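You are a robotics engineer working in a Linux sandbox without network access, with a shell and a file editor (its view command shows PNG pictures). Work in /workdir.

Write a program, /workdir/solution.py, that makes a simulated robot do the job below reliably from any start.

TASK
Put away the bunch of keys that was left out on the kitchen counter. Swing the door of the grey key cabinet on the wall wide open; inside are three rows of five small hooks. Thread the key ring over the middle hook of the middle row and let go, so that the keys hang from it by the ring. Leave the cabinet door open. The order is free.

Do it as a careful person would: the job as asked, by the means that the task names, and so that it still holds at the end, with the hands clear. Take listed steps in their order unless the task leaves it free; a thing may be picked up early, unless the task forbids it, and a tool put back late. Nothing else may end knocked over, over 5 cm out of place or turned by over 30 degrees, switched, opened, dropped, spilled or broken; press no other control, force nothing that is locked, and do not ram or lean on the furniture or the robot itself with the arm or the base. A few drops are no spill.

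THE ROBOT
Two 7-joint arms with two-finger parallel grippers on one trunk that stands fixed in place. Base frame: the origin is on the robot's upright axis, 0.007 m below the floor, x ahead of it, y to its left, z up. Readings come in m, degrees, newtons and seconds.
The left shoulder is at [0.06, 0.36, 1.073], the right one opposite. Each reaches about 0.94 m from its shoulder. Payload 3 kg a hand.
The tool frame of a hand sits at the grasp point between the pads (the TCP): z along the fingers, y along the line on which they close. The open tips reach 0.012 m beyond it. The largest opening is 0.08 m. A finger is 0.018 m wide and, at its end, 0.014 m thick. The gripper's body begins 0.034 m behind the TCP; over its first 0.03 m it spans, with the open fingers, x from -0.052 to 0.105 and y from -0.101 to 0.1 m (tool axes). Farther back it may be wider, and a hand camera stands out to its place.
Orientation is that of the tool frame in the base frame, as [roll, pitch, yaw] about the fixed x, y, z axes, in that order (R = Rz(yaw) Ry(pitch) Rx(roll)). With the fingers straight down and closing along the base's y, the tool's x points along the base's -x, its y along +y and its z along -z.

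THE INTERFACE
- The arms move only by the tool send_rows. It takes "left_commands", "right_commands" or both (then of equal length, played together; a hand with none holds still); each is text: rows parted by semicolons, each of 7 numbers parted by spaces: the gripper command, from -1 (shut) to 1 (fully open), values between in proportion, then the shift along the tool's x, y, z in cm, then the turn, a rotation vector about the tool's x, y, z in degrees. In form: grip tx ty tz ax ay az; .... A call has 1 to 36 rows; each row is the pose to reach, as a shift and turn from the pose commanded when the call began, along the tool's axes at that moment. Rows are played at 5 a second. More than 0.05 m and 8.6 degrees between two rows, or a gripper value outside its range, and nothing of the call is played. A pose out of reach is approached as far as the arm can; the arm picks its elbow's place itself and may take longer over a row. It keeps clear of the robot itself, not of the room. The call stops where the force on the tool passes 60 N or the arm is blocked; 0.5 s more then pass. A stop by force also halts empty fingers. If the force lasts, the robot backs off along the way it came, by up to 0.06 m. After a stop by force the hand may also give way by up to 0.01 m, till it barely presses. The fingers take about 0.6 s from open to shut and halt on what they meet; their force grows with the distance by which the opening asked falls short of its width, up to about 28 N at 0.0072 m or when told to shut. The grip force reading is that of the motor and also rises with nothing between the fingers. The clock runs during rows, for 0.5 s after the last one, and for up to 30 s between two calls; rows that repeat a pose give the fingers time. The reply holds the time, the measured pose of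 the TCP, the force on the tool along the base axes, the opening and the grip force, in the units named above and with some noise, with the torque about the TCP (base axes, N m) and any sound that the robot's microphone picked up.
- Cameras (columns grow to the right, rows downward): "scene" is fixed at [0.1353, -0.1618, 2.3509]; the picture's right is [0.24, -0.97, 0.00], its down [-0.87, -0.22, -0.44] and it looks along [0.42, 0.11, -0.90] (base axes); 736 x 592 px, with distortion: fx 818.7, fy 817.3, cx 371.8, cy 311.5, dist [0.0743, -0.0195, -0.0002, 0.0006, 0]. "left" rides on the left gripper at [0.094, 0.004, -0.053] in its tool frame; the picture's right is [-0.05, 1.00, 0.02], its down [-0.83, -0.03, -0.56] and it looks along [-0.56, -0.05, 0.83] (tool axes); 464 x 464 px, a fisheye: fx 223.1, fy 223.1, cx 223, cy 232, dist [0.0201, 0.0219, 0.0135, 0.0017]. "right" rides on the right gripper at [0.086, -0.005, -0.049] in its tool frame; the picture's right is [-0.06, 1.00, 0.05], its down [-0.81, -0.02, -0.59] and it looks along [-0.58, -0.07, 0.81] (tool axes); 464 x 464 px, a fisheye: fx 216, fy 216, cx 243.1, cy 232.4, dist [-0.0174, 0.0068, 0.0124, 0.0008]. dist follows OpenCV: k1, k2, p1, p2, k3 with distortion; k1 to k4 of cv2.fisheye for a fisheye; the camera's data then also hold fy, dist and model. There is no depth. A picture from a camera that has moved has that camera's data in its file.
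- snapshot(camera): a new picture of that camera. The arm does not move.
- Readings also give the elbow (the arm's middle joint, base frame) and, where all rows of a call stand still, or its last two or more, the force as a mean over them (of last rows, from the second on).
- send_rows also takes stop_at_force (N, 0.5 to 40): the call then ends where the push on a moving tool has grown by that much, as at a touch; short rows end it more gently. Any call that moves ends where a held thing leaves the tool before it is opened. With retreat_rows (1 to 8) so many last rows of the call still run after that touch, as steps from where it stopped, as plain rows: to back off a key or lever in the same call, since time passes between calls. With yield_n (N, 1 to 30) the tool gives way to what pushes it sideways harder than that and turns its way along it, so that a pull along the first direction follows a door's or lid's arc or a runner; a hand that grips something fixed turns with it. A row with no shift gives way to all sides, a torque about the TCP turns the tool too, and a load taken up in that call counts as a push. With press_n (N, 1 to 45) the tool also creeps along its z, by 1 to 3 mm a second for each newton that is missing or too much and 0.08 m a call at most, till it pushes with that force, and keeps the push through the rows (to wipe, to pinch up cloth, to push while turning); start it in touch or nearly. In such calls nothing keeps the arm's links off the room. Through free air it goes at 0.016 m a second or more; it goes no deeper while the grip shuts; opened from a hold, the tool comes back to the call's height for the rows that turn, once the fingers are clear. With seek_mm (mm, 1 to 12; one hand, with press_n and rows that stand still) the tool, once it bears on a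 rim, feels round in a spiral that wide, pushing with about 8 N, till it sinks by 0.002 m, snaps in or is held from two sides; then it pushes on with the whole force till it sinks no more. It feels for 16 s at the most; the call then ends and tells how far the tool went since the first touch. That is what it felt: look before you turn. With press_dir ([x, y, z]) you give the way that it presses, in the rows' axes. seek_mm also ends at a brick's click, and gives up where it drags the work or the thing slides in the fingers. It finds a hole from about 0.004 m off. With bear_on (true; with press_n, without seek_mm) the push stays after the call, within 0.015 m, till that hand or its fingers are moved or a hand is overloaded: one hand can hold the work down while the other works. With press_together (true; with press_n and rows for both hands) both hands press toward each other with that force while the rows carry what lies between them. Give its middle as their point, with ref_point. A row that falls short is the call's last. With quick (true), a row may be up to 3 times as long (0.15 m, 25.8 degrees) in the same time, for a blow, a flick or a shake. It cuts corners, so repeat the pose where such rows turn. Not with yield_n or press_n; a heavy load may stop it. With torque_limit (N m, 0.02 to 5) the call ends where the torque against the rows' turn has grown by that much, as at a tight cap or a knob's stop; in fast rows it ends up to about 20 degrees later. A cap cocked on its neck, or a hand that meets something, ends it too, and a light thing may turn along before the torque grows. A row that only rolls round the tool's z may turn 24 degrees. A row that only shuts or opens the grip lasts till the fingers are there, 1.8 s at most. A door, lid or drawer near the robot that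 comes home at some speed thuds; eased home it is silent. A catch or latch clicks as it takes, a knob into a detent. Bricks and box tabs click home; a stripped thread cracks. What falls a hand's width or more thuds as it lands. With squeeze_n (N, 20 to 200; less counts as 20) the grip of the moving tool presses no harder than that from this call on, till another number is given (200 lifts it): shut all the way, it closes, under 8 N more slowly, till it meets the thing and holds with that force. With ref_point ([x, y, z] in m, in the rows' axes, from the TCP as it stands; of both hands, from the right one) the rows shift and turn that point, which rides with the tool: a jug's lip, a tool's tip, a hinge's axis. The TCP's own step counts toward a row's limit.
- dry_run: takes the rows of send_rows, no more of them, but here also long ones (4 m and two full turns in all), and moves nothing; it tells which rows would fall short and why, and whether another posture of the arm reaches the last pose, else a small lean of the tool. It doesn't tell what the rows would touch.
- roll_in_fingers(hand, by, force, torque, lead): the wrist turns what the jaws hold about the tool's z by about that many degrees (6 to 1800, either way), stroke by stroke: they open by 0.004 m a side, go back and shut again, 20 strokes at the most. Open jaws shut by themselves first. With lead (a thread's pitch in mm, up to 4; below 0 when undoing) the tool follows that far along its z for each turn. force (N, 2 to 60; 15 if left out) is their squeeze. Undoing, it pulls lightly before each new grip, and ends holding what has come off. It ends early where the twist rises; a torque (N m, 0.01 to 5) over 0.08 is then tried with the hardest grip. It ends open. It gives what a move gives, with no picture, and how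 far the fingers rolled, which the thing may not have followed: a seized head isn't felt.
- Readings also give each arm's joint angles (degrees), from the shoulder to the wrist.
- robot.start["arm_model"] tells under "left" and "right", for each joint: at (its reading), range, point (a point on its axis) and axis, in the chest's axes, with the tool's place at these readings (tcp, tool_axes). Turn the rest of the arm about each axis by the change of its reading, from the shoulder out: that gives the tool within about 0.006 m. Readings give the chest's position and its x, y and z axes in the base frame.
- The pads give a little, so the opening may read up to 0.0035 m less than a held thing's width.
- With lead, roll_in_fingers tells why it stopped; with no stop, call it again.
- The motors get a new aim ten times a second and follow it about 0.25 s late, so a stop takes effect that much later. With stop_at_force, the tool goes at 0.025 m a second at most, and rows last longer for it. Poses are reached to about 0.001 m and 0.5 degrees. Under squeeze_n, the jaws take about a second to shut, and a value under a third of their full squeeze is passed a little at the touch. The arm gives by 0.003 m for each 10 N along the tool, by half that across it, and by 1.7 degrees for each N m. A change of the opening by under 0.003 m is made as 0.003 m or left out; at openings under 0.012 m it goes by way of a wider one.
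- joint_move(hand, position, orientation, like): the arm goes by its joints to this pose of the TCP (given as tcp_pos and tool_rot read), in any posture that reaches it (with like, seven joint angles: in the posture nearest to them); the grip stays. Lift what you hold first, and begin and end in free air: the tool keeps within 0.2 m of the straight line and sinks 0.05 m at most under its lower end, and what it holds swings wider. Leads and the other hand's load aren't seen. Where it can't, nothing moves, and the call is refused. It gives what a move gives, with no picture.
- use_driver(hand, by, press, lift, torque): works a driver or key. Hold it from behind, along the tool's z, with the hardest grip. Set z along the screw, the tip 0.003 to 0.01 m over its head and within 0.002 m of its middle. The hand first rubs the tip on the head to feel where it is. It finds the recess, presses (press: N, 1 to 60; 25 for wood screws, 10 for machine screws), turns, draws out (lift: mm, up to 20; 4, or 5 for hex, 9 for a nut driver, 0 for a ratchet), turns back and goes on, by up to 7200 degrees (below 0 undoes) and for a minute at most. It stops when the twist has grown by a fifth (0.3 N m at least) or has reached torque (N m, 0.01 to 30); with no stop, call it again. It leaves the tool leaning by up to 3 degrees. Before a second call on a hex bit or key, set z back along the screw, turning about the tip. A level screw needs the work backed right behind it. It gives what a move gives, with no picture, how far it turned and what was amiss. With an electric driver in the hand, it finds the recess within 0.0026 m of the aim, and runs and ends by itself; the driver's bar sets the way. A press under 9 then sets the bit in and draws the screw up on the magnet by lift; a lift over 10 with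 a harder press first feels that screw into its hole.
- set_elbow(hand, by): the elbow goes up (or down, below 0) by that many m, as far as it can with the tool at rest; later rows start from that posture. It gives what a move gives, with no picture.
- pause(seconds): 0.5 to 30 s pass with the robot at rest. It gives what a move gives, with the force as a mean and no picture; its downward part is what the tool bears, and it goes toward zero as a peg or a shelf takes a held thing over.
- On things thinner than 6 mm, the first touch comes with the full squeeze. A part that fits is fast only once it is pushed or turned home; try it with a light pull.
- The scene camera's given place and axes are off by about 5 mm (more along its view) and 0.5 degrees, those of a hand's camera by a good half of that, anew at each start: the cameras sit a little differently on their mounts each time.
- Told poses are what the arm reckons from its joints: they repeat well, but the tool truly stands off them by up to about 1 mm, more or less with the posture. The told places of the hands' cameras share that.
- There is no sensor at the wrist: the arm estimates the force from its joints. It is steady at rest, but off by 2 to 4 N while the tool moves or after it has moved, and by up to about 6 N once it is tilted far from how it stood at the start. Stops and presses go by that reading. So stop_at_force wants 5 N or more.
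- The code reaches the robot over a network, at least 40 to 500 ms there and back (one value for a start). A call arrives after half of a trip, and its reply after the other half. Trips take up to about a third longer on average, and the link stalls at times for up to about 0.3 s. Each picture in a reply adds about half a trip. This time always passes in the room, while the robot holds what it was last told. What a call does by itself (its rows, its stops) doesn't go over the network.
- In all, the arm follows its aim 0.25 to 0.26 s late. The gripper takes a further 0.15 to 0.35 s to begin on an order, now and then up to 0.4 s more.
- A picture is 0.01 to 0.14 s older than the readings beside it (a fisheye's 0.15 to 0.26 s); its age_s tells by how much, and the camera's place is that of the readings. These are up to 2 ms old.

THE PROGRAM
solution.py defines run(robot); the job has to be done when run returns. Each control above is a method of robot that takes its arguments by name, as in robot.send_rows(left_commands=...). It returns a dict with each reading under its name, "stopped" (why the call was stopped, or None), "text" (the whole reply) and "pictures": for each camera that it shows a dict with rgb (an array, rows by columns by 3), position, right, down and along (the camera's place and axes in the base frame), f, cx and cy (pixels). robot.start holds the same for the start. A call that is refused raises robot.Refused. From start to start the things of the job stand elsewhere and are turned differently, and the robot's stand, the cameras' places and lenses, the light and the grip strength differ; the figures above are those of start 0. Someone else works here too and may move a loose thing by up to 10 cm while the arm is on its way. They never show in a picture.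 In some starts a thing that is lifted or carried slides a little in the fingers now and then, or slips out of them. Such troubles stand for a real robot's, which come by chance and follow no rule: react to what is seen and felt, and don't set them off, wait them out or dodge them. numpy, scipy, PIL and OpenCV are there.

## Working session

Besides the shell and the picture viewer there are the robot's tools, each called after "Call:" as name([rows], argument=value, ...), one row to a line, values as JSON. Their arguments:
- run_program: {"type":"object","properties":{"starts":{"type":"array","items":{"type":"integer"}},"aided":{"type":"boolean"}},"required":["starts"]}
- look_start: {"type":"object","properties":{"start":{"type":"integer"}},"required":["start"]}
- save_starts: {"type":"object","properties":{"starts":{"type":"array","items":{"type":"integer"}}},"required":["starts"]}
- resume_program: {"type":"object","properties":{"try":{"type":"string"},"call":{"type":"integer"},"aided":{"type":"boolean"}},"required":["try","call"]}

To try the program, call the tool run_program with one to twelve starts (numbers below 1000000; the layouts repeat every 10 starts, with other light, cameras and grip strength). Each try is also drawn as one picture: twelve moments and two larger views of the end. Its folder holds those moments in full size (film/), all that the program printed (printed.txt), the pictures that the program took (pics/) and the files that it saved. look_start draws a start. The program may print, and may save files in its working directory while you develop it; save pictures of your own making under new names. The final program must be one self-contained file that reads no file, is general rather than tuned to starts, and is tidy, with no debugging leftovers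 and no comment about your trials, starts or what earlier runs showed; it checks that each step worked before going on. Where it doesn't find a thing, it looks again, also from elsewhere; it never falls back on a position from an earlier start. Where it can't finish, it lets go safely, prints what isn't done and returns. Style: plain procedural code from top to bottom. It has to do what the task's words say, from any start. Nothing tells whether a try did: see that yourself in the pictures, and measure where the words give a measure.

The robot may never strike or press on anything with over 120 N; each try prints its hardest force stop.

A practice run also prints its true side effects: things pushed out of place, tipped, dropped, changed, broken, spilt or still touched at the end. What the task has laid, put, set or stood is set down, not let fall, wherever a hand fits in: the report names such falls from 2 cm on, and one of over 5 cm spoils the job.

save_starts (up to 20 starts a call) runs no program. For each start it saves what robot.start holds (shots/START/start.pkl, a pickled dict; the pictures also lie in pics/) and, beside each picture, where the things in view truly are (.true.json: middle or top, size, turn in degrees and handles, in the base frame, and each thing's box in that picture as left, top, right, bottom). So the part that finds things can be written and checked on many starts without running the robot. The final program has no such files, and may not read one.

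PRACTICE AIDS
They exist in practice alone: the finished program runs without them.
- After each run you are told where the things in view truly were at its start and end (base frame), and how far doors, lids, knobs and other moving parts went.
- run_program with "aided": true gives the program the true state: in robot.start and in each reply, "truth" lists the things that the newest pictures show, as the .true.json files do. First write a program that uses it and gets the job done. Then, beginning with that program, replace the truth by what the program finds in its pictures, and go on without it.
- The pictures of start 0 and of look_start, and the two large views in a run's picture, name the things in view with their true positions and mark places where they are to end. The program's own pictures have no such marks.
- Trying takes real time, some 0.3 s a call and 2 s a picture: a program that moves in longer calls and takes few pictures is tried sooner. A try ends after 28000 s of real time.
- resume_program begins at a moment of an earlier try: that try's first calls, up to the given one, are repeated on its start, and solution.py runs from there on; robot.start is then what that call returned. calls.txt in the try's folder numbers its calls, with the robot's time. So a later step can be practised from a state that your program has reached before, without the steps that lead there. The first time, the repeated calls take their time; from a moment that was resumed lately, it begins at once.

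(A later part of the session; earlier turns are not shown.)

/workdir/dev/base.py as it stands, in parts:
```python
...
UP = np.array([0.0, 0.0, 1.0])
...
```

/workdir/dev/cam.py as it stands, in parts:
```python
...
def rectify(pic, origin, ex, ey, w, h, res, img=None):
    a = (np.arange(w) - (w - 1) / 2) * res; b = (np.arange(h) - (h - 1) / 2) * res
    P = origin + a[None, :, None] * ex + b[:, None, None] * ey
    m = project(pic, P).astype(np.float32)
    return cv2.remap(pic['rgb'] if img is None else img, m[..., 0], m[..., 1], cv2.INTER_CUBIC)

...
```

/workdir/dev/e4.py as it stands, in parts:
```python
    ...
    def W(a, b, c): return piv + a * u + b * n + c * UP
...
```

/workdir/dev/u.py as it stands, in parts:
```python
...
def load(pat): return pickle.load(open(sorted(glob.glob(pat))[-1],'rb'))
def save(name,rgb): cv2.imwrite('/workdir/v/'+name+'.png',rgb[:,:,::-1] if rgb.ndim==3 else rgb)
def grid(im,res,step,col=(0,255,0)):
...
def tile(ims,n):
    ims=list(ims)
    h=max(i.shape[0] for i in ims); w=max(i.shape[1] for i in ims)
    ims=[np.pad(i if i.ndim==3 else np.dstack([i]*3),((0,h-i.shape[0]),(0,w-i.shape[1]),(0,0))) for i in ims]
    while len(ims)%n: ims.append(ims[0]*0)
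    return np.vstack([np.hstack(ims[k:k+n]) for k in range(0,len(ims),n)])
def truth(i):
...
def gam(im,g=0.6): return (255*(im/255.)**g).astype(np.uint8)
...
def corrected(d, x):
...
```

View /workdir/v/a.png

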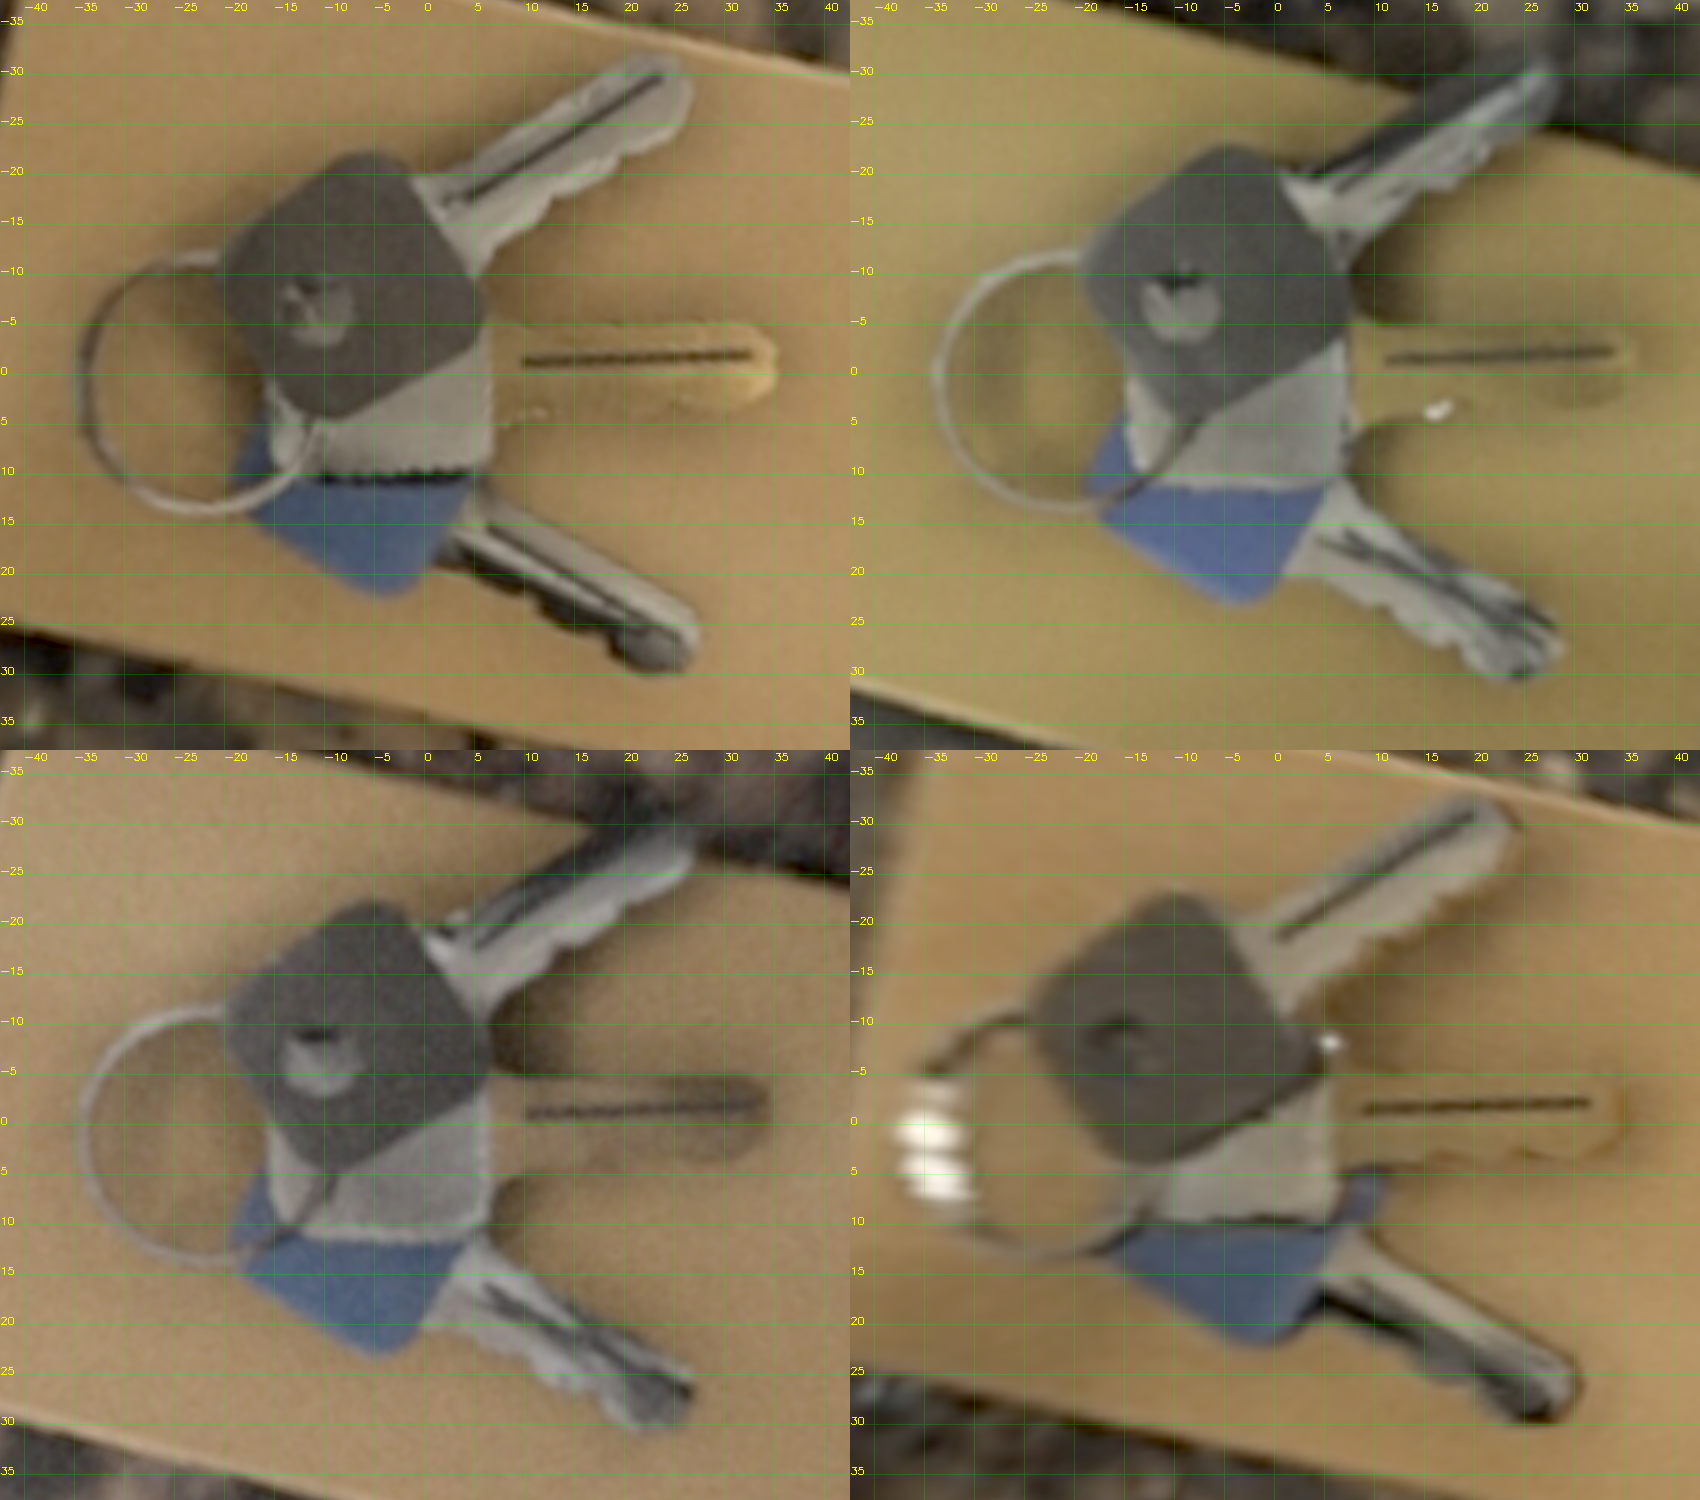

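View /workdir/v/b.png

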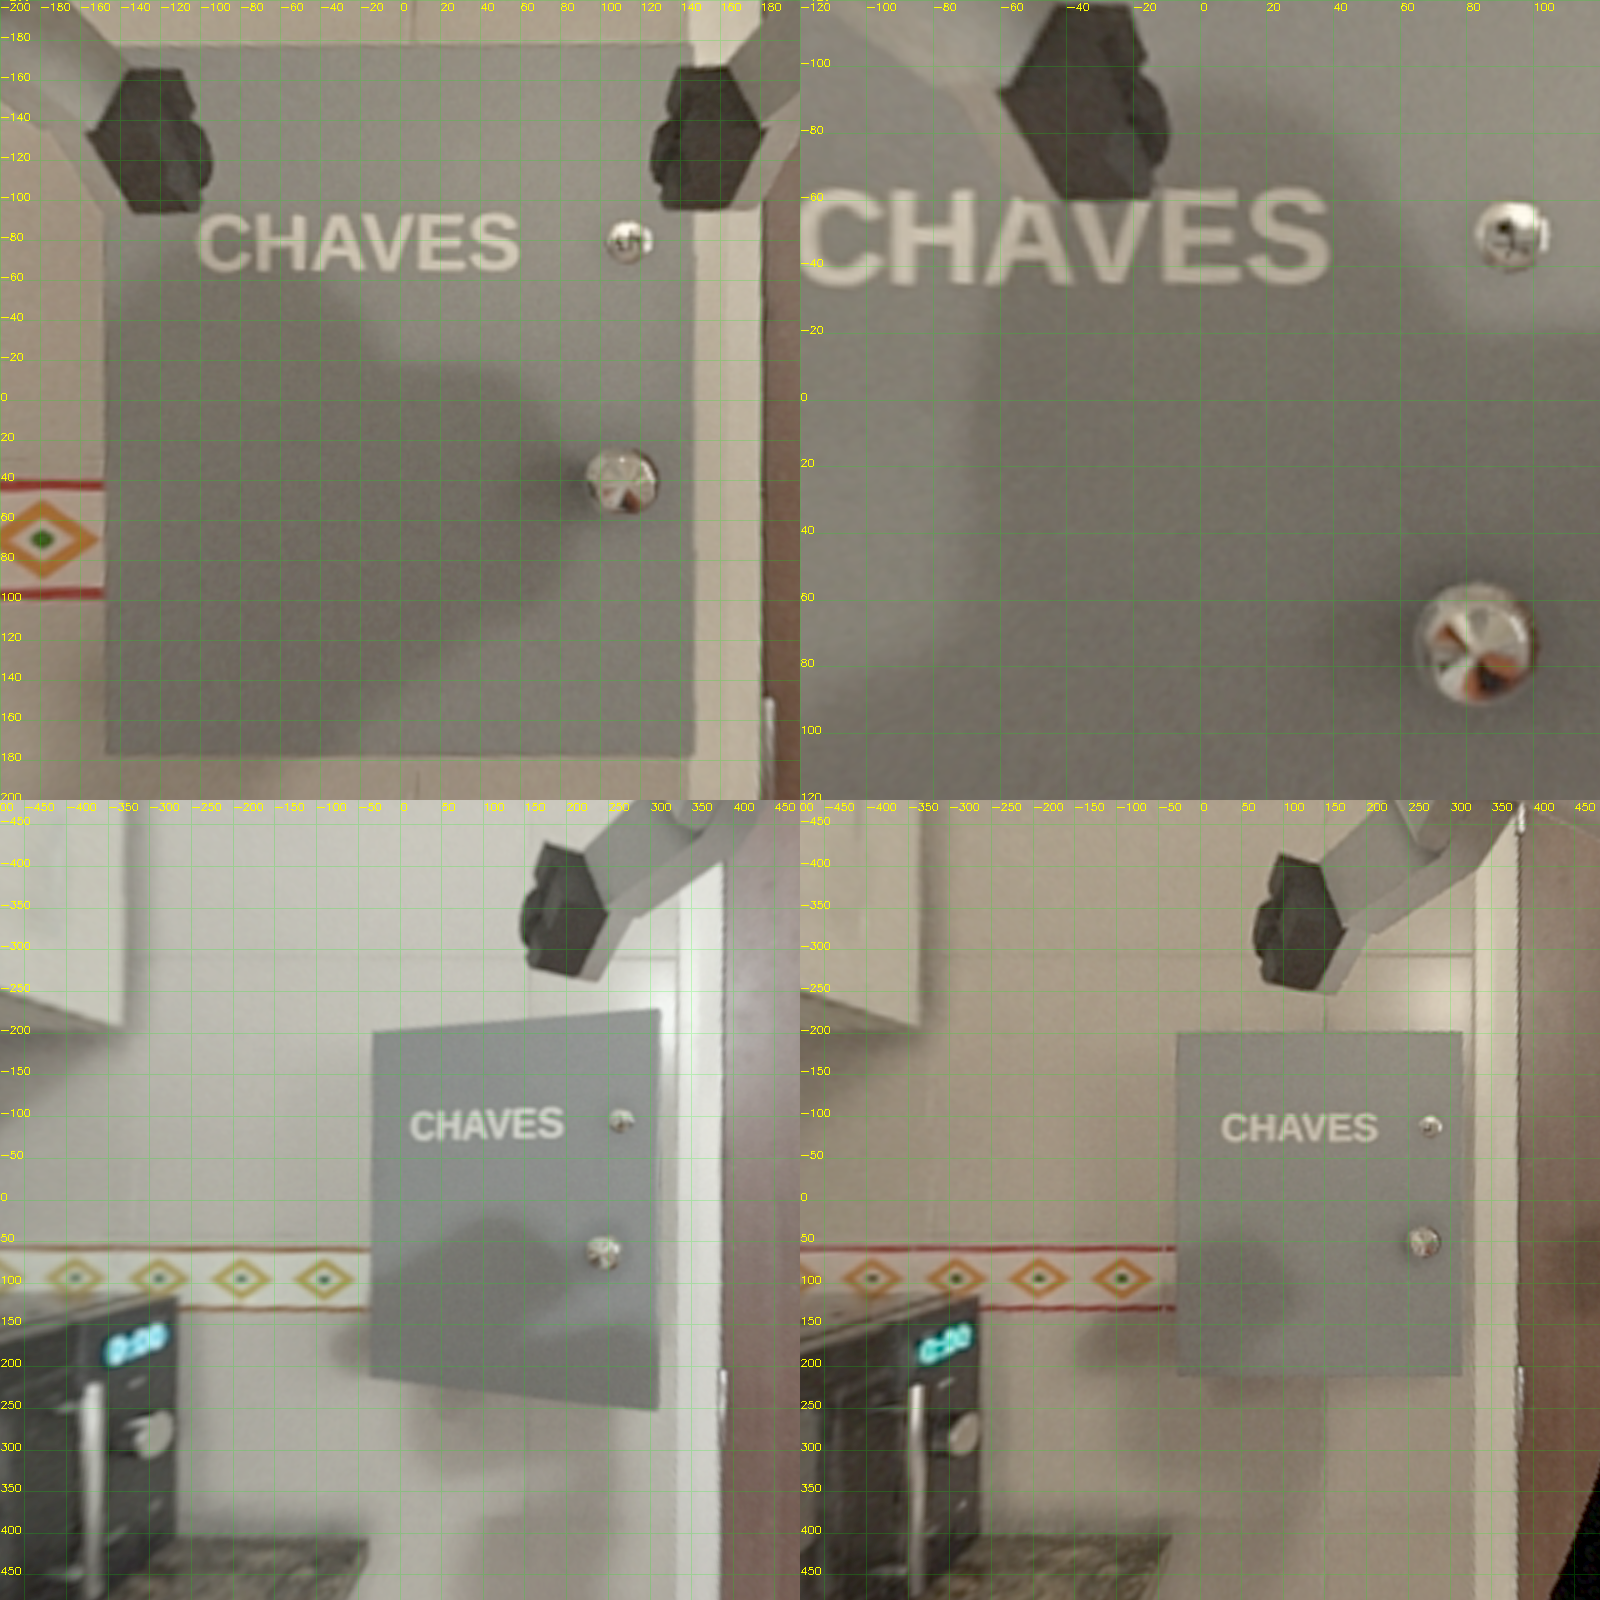

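```bash
cd /workdir; cat dev/base.py; cat dev/cam.py; cat dev/u.py; ls runs dev v | head -150
```

```text
import math, pickle, time
import cv2
import numpy as np
from scipy.spatial.transform import Rotation as Rot

UP = np.array([0.0, 0.0, 1.0])
S = {}

def unit(v):
    v = np.asarray(v, float)
    return v / np.linalg.norm(v)

def heading(deg):
    return np.array([math.cos(math.radians(deg)), math.sin(math.radians(deg)), 0.0])

def frame(z, x):
    z = unit(z); x = unit(np.asarray(x, float) - z * np.dot(x, z))
    return np.column_stack([x, np.cross(z, x), z])

def turn(axis, deg):
    return Rot.from_rotvec(unit(axis) * math.radians(deg)).as_matrix()

def pose(hand='left', r=None):
    r = r or S['last']
    return np.array(r[hand + '_tcp_pos'], float), Rot.from_euler('xyz', r[hand + '_tool_rot'], degrees=True).as_matrix()

def note(r):
    S['last'] = {**S.get('last', {}), **r}
    return r

def init(robot):
    S.clear(); S['robot'] = robot; S['grip'] = {'left': 1.0, 'right': 1.0}; S['n'] = 0; S['log'] = []
    note(robot.start)
    for h in S['grip']:
        S['grip'][h] = -1.0 if robot.start[h+'_grip_force'] > 8 else float(np.clip(robot.start[h+'_opening'] / 0.04 - 1, -1, 1))

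def show(tag, hand='left'):
    r = S['last']
    print(tag, 't', r['time'], 'stop', str(r['stopped'])[:90], 'p', r[hand+'_tcp_pos'], 'rot', r[hand+'_tool_rot'], 'F', r[hand+'_wrist_force'], 'open', r[hand+'_opening'], r[hand+'_grip_force'], 'q', r[hand+'_joint angles'])

def path(way, hand='left', step=0.04, ang=8.0, grip=None, hold=0, **kw):
    if grip is not None: S['grip'][hand] = grip
    p, R = pose(hand)
    pts = []
    for q, Q in way:
        Q = R if Q is None else Q
        rv = Rot.from_matrix(R.T @ Q).as_rotvec()
        n = max(1, math.ceil(np.linalg.norm(q - p) / step), math.ceil(math.degrees(np.linalg.norm(rv)) / ang))
        pts += [(p + (q - p) * k / n, R @ Rot.from_rotvec(rv * k / n).as_matrix()) for k in range(1, n + 1)]
        p, R = q, Q
    pts += [pts[-1]] * hold
    while pts:
        p, R = pose(hand)
        part, pts = pts[:36], pts[36:]
        rows = '; '.join('%.3f ' % S['grip'][hand] + ' '.join('%.3f' % v for v in np.r_[R.T @ (q - p) * 100, Rot.from_matrix(R.T @ Q).as_rotvec(degrees=True)]) for q, Q in part)
        r = note(S['robot'].send_rows(**{hand + '_commands': rows}, **kw))
        if r['stopped']:
            if 'stop_at_force' not in kw: show('STOP', hand); raise RuntimeError(r['stopped'])
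            break
        if np.linalg.norm(pose(hand)[0] - part[-1][0]) > 0.008: show('SHORT', hand); print(r['text'][:300]); raise RuntimeError('short')
    return r

def move(p, R=None, **kw):
    return path([(np.asarray(p, float), R)], **kw)

def snap(cam, tag=''):
    r = S['robot'].snapshot(camera=cam)
    pic = r['pictures'][cam]
    S['n'] += 1
    pickle.dump({'pic': pic, 'truth': r.get('truth'), 'read': {k: v for k, v in S['last'].items() if k not in ('pictures',)}, 'tag': tag, 'cam': cam}, open('snap%02d_%s.pkl' % (S['n'], tag), 'wb'))
    return pic

def thing(r, name):
    t = r['truth']
    if isinstance(t, dict): t = t['things']
    for x in t:
        if name in x['name']: return x

def mount(hand='left'):
    st = S['robot'].start
    pic = st['pictures'][hand]; p, R = pose(hand, st)
    return R.T @ (pic['position'] - p), R.T @ np.column_stack([pic['right'], pic['down'], pic['along']])

def project(pic, pts):
    """Pixels of base-frame points."""
    d = np.asarray(pts, float) - pic['position']
    x, y, z = d @ pic['right'], d @ pic['down'], d @ pic['along']
    k = np.r_[pic.get('dist', []), np.zeros(5)]
    if pic.get('model') == 'fisheye':
        r = np.hypot(x, y) + 1e-12
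        t = np.minimum(np.arctan2(r, z), 1.5)
        s = t * (1 + t**2 * (k[0] + t**2 * (k[1] + t**2 * (k[2] + t**2 * k[3])))) / r
        a, b = x * s, y * s
    else:
        z = np.maximum(z, 1e-3)
        x, y = x / z, y / z
        r2 = np.minimum(x * x + y * y, 3.0)
        s = 1 + r2 * (k[0] + r2 * (k[1] + r2 * k[4]))
        a = x * s + 2 * k[2] * x * y + k[3] * (r2 + 2 * x * x)
        b = y * s + 2 * k[3] * x * y + k[2] * (r2 + 2 * y * y)
    return np.stack([pic['f'] * a + pic['cx'], pic.get('fy', pic['f']) * b + pic['cy']], -1)

def rays(pic, px):
    px = np.asarray(px, float)
    K = np.array([[pic['f'], 0, pic['cx']], [0, pic.get('fy', pic['f']), pic['cy']], [0, 0, 1]])
    k = np.r_[pic.get('dist', []), np.zeros(5)]
    if pic.get('model') == 'fisheye':
        a, b = (px[..., 0] - K[0, 2]) / K[0, 0], (px[..., 1] - K[1, 2]) / K[1, 1]
        r = np.hypot(a, b) + 1e-12
        t = r.copy()
        for _ in range(12):
            t = r / (1 + t**2 * (k[0] + t**2 * (k[1] + t**2 * (k[2] + t**2 * k[3]))))
        v = np.stack([a / r * np.sin(t), b / r * np.sin(t), np.cos(t)], -1)
    else:
        ab = cv2.undistortPoints(px.reshape(-1, 1, 2), K, k[:5]).reshape(px.shape)
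        v = np.concatenate([ab, np.ones(ab.shape[:-1] + (1,))], -1)
        v /= np.linalg.norm(v, axis=-1, keepdims=True)
    return v @ np.array([pic['right'], pic['down'], pic['along']])

def on_plane(pic, px, p0, nrm):
    d = rays(pic, px)
    return pic['position'] + d * (((p0 - pic['position']) @ nrm) / (d @ nrm))[..., None]

def rectify(pic, origin, ex, ey, w, h, res, img=None):
    a = (np.arange(w) - (w - 1) / 2) * res; b = (np.arange(h) - (h - 1) / 2) * res
    P = origin + a[None, :, None] * ex + b[:, None, None] * ey
    m = project(pic, P).astype(np.float32)
    return cv2.remap(pic['rgb'] if img is None else img, m[..., 0], m[..., 1], cv2.INTER_CUBIC)

def meet(os, ds):
    A = np.zeros((3, 3)); b = np.zeros(3)
    for o, d in zip(os, ds):
        M = np.eye(3) - np.outer(d, d); A += M; b += M @ o
    return np.linalg.solve(A, b)
import glob, json, sys
exec(open('/workdir/dev/base.py').read()); exec(open('/workdir/dev/cam.py').read())
np.set_printoptions(precision=4,suppress=True,linewidth=200)
def load(pat): return pickle.load(open(sorted(glob.glob(pat))[-1],'rb'))
def save(name,rgb): cv2.imwrite('/workdir/v/'+name+'.png',rgb[:,:,::-1] if rgb.ndim==3 else rgb)
def grid(im,res,step,col=(0,255,0)):
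    im=im.copy(); h,w=im.shape[:2]; o=im.copy()
    for k in range(-100,100):
        x=int(round((w-1)/2+k*step/res)); y=int(round((h-1)/2+k*step/res))
        cv2.line(o,(x,0),(x,h),col,1); cv2.line(o,(0,y),(w,y),col,1)
    im=cv2.addWeighted(im,.8,o,.2,0)
    for k in range(-100,100):
        x=int(round((w-1)/2+k*step/res)); y=int(round((h-1)/2+k*step/res))
        cv2.putText(im,'%g'%round(k*step*1000),(x,10),0,.35,(255,255,0)); cv2.putText(im,'%g'%round(k*step*1000),(0,y),0,.35,(255,255,0))
    return im
def tile(ims,n):
    ims=list(ims)
    h=max(i.shape[0] for i in ims); w=max(i.shape[1] for i in ims)
    ims=[np.pad(i if i.ndim==3 else np.dstack([i]*3),((0,h-i.shape[0]),(0,w-i.shape[1]),(0,0))) for i in ims]
    while len(ims)%n: ims.append(ims[0]*0)
    return np.vstack([np.hstack(ims[k:k+n]) for k in range(0,len(ims),n)])
def truth(i):
    T={}
    for j in (i%10,i%10+10,i):
        for f in glob.glob(f'/workdir/shots/{j}/pics/*.true.json'):
            for t in json.load(open(f))['things']: T[t['name'].split()[-1]]=t
    d=T['door']; piv=np.array(d['pivot']); c=np.array(d['centre'])
    h=np.array(d['handles'][0])
    u=turn(UP,d['now']+math.degrees(math.atan2(0.026,0.253)))@unit((h-piv)*[1,1,0])
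    T.update(piv=piv,u=u,n=np.cross(u,UP),now=d['now'],knob=h)
    return T
def gam(im,g=0.6): return (255*(im/255.)**g).astype(np.uint8)
from scipy.optimize import least_squares
def corrected(d, x):
    pic=dict(d['pic']); p,R=pose(d['cam'],d['read'])
    Q=Rot.from_rotvec(R@x[3:6]).as_matrix()
    pic['position']=pic['position']+R@x[:3]
    for k in ('right','down','along'): pic[k]=Q@pic[k]
    if len(x)>6:
        pic['f']=pic['f']*(1+x[6]); pic['fy']=pic['fy']*(1+x[6]); pic['cx']+=x[7]*100; pic['cy']+=x[8]*100
    return pic
dev:
ba.py
base.py
cal.pkl
cam.py
e1.py
e2.py
e3.py
e4.py
u.py

runs:
002_start0
002_start2
003_start1
003_start2
004_start1
004_start2
004_start8
005_start11
005_start2
005_start5
005_start8
006_start11
006_start2
006_start5
006_start8

v:
a.png
b.png
left.png
right.png
sc0.png
sc12.png
sc18.png
sc6.png
```

```bash
cd /workdir; cat dev/e3.py; echo ------; cat dev/e4.py; echo -----; cat dev/ba.py
```

```text
def run(robot):
    init(robot)
    keys = thing(robot.start, 'bunch'); door = thing(robot.start, 'door')
    piv = np.array(door['pivot']); knob = np.array(door['handles'][0])
    u = turn(UP, door['now'] + 8.27) @ unit((knob - piv) * [1, 1, 0])
    n = np.cross(u, UP)
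    def W(a, b, c): return piv + a * u + b * n + c * UP
    def facing(d, pitch, up=-1): return frame(d * math.cos(math.radians(pitch)) - UP * math.sin(math.radians(pitch)), UP * up + d * up)
    X = np.array([1., 0, 0])
    move([0.22, -0.36, 1.45], frame(-UP, -X), hand='right'); show('park', 'right')
    move([0.36, 0.2, 1.33], facing(heading(-15), 45)); show('look'); snap('left', 'look'); snap('right', 'park')
    def at(a):
        T = turn(UP, -(a - door['now']))
        nd = turn(UP, -a) @ n
        return piv + T @ (knob - piv), facing(-nd, 35), nd
    p, R, nd = at(door['now'])
    move(p + nd * 0.12 + UP * 0.04, R); show('preknob'); snap('left', 'preknob')
    move(p + nd * 0.03, R)
    move(p, R, stop_at_force=8); show('knob')
    move(p, R, grip=-1, hold=2); show('knobshut')
    path([at(b)[:2] for b in np.linspace(door['now'], 50, 20)[1:]]); show('pull')
    p, R, nd = at(50)
    move(p, R, grip=1, hold=2)
    move(p + nd * 0.06, R); show('off'); snap('left', 'off')
    k = np.array(keys['centre']); ex = heading(keys['yaw'])
    side = np.sign(ex @ n)
    R = frame(-UP, ex * side)
    g = k - ex * 0.004
    path([(W(-0.05, 0.36, -0.1), R), (g + UP * 0.15, R), (g + UP * 0.025, R)], grip=0.7); show('above')
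    snap('scene', 'above')
    r = move(g + UP * 0.002, R, stop_at_force=5, step=0.002); show('touch')
    p, _ = pose()
    move(np.r_[g[:2], p[2] + 0.0003], R)
    move(pose()[0], R, grip=-1, hold=2); show('shut')
    move(g + UP * 0.05, R, step=0.01); show('lift')
    R2 = facing(-n, 30, -side)
    path([(g + UP * 0.15, R), (W(0.0, 0.36, -0.1), facing(-n, 60))]); show('mid')
    path([(W(0.2, 0.33, 0), facing(-n, 45) @ turn(UP, 90 if side < 0 else 0))]); show('mid2')
    path([(W(0.33, 0.30, 0), R2)]); show('mid3')
    move(W(0.33, 0.11, 0), R2); show('in'); snap('scene', 'in')
    def ins(a):
        return W(0.26 * math.cos(math.radians(a)) + 0.106, 0.26 * math.sin(math.radians(a)) - 0.08, 0), R2
    path([ins(b) for b in np.linspace(45, 98, 30)]); show('push'); snap('scene', 'pushed')
    hook = W(0.1515, -0.0484, 0.009)
    c0, C = mount()
    def cam_at(c, R): return move(c - R @ c0, R)
    R = facing(-n, 30 if side > 0 else 10, -side)
    move(hook + n * 0.22, R); show('v1'); snap('left', 'v1')
    move(hook + n * 0.10, R); show('v2'); snap('left', 'v2')
    move(hook + n * 0.06 + u * 0.03 - UP * 0.03, turn(UP, 20) @ R); show('v3'); snap('left', 'v3')
    move(hook + n * 0.04 + UP * 0.03 * side, R); show('v4'); snap('left', 'v4')
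    move(hook + n * 0.03 - UP * 0.02, R); show('v5'); snap('left', 'v5'); snap('scene', 'v5s')
    if door['now'] < 16:
        move(W(0.1, 0.45, 0), None)
        H = 'right'; c0, C = mount(H)
        R = facing(-unit(n + u * 0.8), 30)
        move(hook + n * 0.2 + u * 0.2, R, hand=H)
        move(hook + n * 0.12 + u * 0.11 - R @ c0, R, hand=H); snap(H, 'r1')
        move(hook + n * 0.12 + u * 0.06 - R @ c0, R, hand=H); snap(H, 'r2')
------

def run(robot):
    init(robot)
    keys = thing(robot.start, 'bunch'); door = thing(robot.start, 'door')
    piv = np.array(door['pivot']); knob = np.array(door['handles'][0])
    u = turn(UP, door['now'] + 5.87) @ unit((knob - piv) * [1, 1, 0])
    n = np.cross(u, UP)
    def W(a, b, c): return piv + a * u + b * n + c * UP
    def facing(d, pitch, up=-1): return frame(d * math.cos(math.radians(pitch)) - UP * math.sin(math.radians(pitch)), UP * up + d * up)
    X = np.array([1., 0, 0])
    c0, C = mount()
    HP = np.array([(x, y, z) for x in (-.035, .035) for y in (-.102, .102) for z in (-.034, -.1)] + [(x, y, .012) for x in (-.01, .01) for y in (-.055, .055)] + [(x, y, z) for x in (.07, .115) for y in (-.025, .025) for z in (-.03, -.08)] + [(x, y, z) for x in (-.05, .05) for y in (-.06, .06) for z in (-.15, -.29)])
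    def aim(target, R, dist):
        p = target - R @ (c0 + C[:, 2] * dist)
        Q = p + HP @ R.T - piv
        p = p + u * max(0, -0.21 - (Q @ u).min()) + UP * max(0, -0.345 - Q[:, 2].min())
        return move(p, R, hold=1, step=0.025, ang=6)
    move([0.22, -0.36, 1.45], frame(-UP, -X), hand='right')
    move([0.38, 0.2, 1.38], facing(heading(-15), 30)); snap('left', 'look')
    k = np.array(keys['centre'])
    move(k + UP * 0.2 + n * 0.08 + u * 0.05, facing(-n, 90)); snap('left', 'k0')
    for i, (yaw, pitch, dist) in enumerate([(0, 90, 0.2), (45, 90, 0.2), (80, 90, 0.16), (40, 100, 0.13), (0, 115, 0.09), (0, 95, 0.085), (-30, 100, 0.12), (0, 70, 0.14)]):
        aim(k + u * 0.01, facing(turn(UP, yaw) @ -n, pitch), dist); snap('left', 'k%d' % (i + 1))
    move(k + UP * 0.25 + n * 0.1 + u * 0.05, facing(-n, 70))
    def at(a):
        T = turn(UP, -(a - door['now']))
        nd = turn(UP, -a) @ n
        return piv + T @ (knob - piv), facing(-nd, 35), nd
    p, R, nd = at(door['now'])
    aim(np.array(door['centre']), R, 0.3); snap('left', 'd1')
    move(p + nd * 0.12 + UP * 0.1, R); snap('left', 'd2')
    move(p + nd * 0.06 + UP * 0.04, R, hold=1); snap('left', 'd3')
    for i, g in enumerate((0.5, 0, -0.5, -1)):
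        move(p + nd * 0.06 + UP * 0.04, R, grip=g, hold=3); snap('left', 'f%d' % i)
    move(p + nd * 0.03, R, grip=1, hold=3)
    move(p, R, stop_at_force=8); show('knob'); snap('left', 'd4')
    move(p, R, grip=-1, hold=2); show('knobshut')
    path([at(b)[:2] for b in np.linspace(door['now'], 50, 20)[1:]]); show('pull')
    p, R, nd = at(50)
    move(p, R, grip=1, hold=2)
    move(p + nd * 0.06, R)
    R2 = facing(-n, 30)
    path([(W(0.1, 0.36, 0), R2), (W(0.33, 0.30, 0), R2)]); snap('left', 'd5')
    move(W(0.335, 0.10, 0), R2); snap('left', 'd6')
    def ins(a):
        return W(0.26 * math.cos(math.radians(a)) + 0.115, 0.26 * math.sin(math.radians(a)) - 0.08, 0), R2
    path([ins(b) for b in np.linspace(45, 98, 30)]); show('push')
    hook = W(0.1495, -0.0547, 0.009)
    def cam_at(c, R): return move(c - R @ c0, R, hold=1)
    cam_at(hook + n * 0.32, R2); snap('left', 'h0')
    cam_at(hook + n * 0.2, R2); snap('left', 'h1')
    cam_at(hook + n * 0.13 + u * 0.02, R2); snap('left', 'h2')
    R = facing(-n, 5)
    cam_at(hook + n * 0.1 - UP * 0.1 + u * 0.02, R); snap('left', 'h3'); show('h3')
    cam_at(hook + n * 0.075 - UP * 0.14 + u * 0.02, R); snap('left', 'h4'); show('h4')
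    cam_at(hook + n * 0.075 - UP * 0.14 - u * 0.02, R); snap('left', 'h5')
    cam_at(hook + n * 0.12 - UP * 0.14 - u * 0.02, R)
    cam_at(hook + n * 0.12 - UP * 0.03 - u * 0.02, R)
    cam_at(hook + n * 0.075 - UP * 0.03 - u * 0.02, R); snap('left', 'h6'); show('h6')
    cam_at(hook + n * 0.075 - UP * 0.03 + u * 0.02, R); snap('left', 'h7')
    cam_at(hook + n * 0.2, R)
-----
exec(open('/workdir/dev/u.py').read())
import itertools
out={}
for run,s in (('006',11),('005',11),('006',2),('005',2),('006',5),('006',8),('005',8)):
    T=truth(s); D=[pickle.load(open(f,'rb')) for f in sorted(glob.glob(f'runs/{run}_start{s}/snap*_k*.pkl'))]
    o=np.array(T['keys']['centre'])-UP*0.0275; res=0.0008; w,h=260,500
    sift=cv2.SIFT_create(contrastThreshold=0.02); F=[]
    for d in D:
        im=cv2.cvtColor(gam(rectify(d['pic'],o,T['u'],T['n'],w,h,res)),cv2.COLOR_RGB2GRAY)
        kp,de=sift.detectAndCompute(im,None); xy=np.array([k.pt for k in kp])
        P=o+((xy[:,0]-(w-1)/2)*res)[:,None]*T['u']+((xy[:,1]-(h-1)/2)*res)[:,None]*T['n']
        F.append((xy,de,project(d['pic'],P)))
    M=[]
    for i,j in itertools.combinations(range(len(D)),2):
        m=[a for a,b in cv2.BFMatcher().knnMatch(F[i][1],F[j][1],k=2) if a.distance<.7*b.distance and np.linalg.norm(F[i][0][a.queryIdx]-F[j][0][a.trainIdx])<15]
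        if len(m)>5: M.append((i,j,F[i][2][[a.queryIdx for a in m]],F[j][2][[a.trainIdx for a in m]]))
    def resid(x):
        P=[corrected(d,x[1:]) for d in D]
        return np.concatenate([(on_plane(P[i],a,o+UP*x[0],UP)-on_plane(P[j],b,o+UP*x[0],UP))[:,:2].ravel() for i,j,a,b in M])*1000
    for n in (7,10):
        r=least_squares(resid,np.zeros(n),loss='soft_l1',f_scale=0.3,x_scale=1e-3)
        print(run,s,len(D),len(r.fun)//2,'med before %.2f after %.2f'%(np.median(abs(resid(np.zeros(7)))),np.median(abs(r.fun))),'z',round((o[2]+r.x[0]-T['piv'][2])*1000,1),'t',r.x[1:4]*1000,'rot',np.degrees(r.x[4:7]),r.x[7:]*100)
        if n==7 and run=='006': out[s]=r.x[1:]
    print('   mount spread', np.std([pose('left',d['read'])[1].T@(d['pic']['position']-pose('left',d['read'])[0]) for d in D],0)*1000)
pickle.dump(out,open('dev/cal.pkl','wb'))
```

```bash
cd /workdir; cat > /tmp/a.py <<'E'
exec(open('/workdir/dev/u.py').read())
ims=[]
for t in ['h0','h1','h2','h3','h4','h5','h6','h7','d5']:
    d=load(f'runs/006_start11/snap*_{t}.pkl'); ims.append(d['pic']['rgb'])
save('a',tile(ims,3))
print(pickle.load(open('dev/cal.pkl','rb')))
E
python3 /tmp/a.py
```

```text
{11: array([-0.0013, -0.0035,  0.0008, -0.0038, -0.0027, -0.0022]), 2: array([-0.0008,  0.0016,  0.0024,  0.0036,  0.0025,  0.006 ]), 5: array([ 0.0003,  0.0002,  0.0016, -0.0013, -0.0031,  0.0041]), 8: array([-0.0018, -0.0005,  0.0095, -0.0006,  0.0048,  0.0061])}
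```

View /workdir/v/a.png

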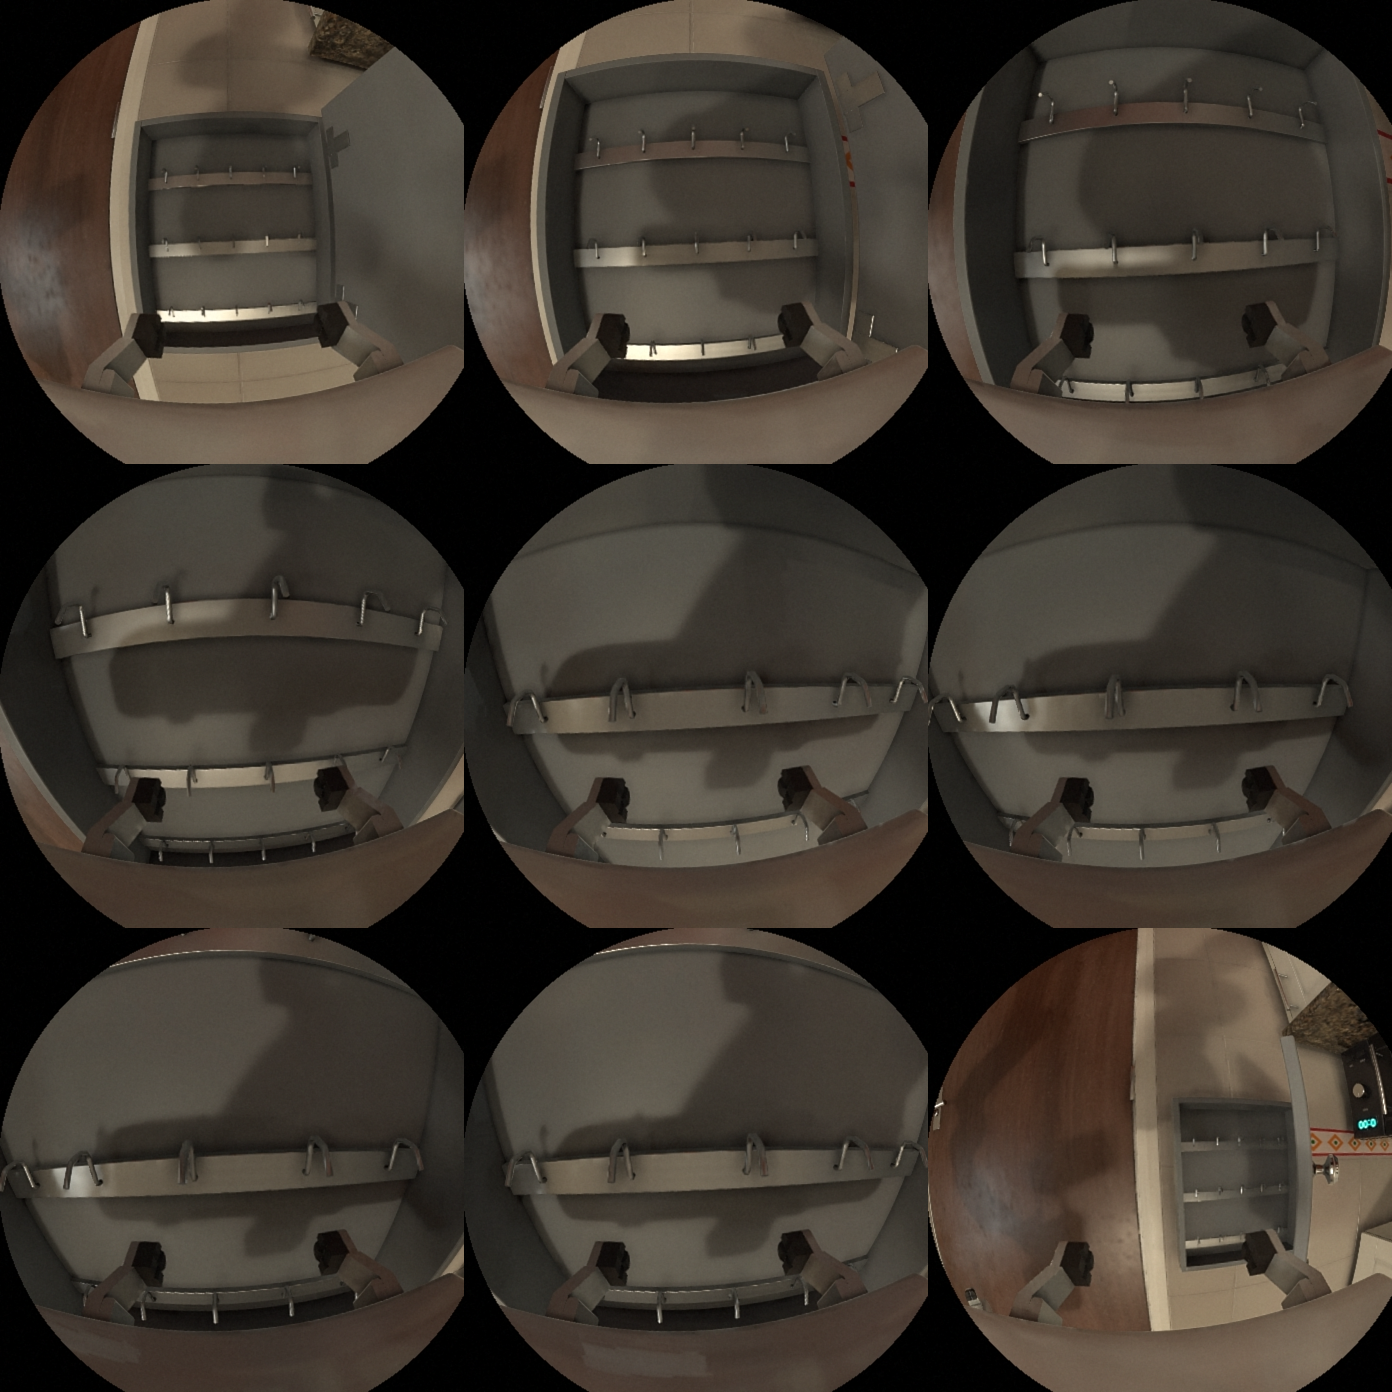

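```bash
cd /workdir; cat > /tmp/a.py <<'E'
exec(open('/workdir/dev/u.py').read())
cal=pickle.load(open('dev/cal.pkl','rb'))
ims=[]
for s in (11,2,5):
  T=truth(s); W=lambda a,b,c: T['piv']+a*T['u']+b*T['n']+c*UP
  for t,k in [('h4',-1),('h4',1),('h5',1),('h5',-1)]:
    d=load(f'runs/006_start{s}/snap*_{t}.pkl'); pic=corrected(d,cal[s])
    c=pic['position']-T['piv']; print(s,t,c@T['u'],c@T['n'],c[2])
    ims.append(grid(gam(rectify(pic,W(0.1495+0.056*k,-0.055,0.015),T['n'],-UP,400,400,0.00015)),0.00015,0.005))
save('a',tile(ims,4))
E
python3 /tmp/a.py
```

```text
11 h4 0.17307307371612835 0.01927290489134402 -0.13011894940483737
11 h4 0.17307307371612835 0.01927290489134402 -0.13011894940483737
11 h5 0.133114800517659 0.019065900700257297 -0.12959244890337107
11 h5 0.133114800517659 0.019065900700257297 -0.12959244890337107
2 h4 0.16803578818811896 0.017962860450581996 -0.13010210075254558
2 h4 0.16803578818811896 0.017962860450581996 -0.13010210075254558
2 h5 0.12770342336285817 0.017670989210993863 -0.13060081976461357
2 h5 0.12770342336285817 0.017670989210993863 -0.13060081976461357
5 h4 0.16962359494028006 0.018039129455069792 -0.1312043054767884
5 h4 0.16962359494028006 0.018039129455069792 -0.1312043054767884
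5 h5 0.12827924533146856 0.01846106888300688 -0.1310033196051379
5 h5 0.12827924533146856 0.01846106888300688 -0.1310033196051379
```

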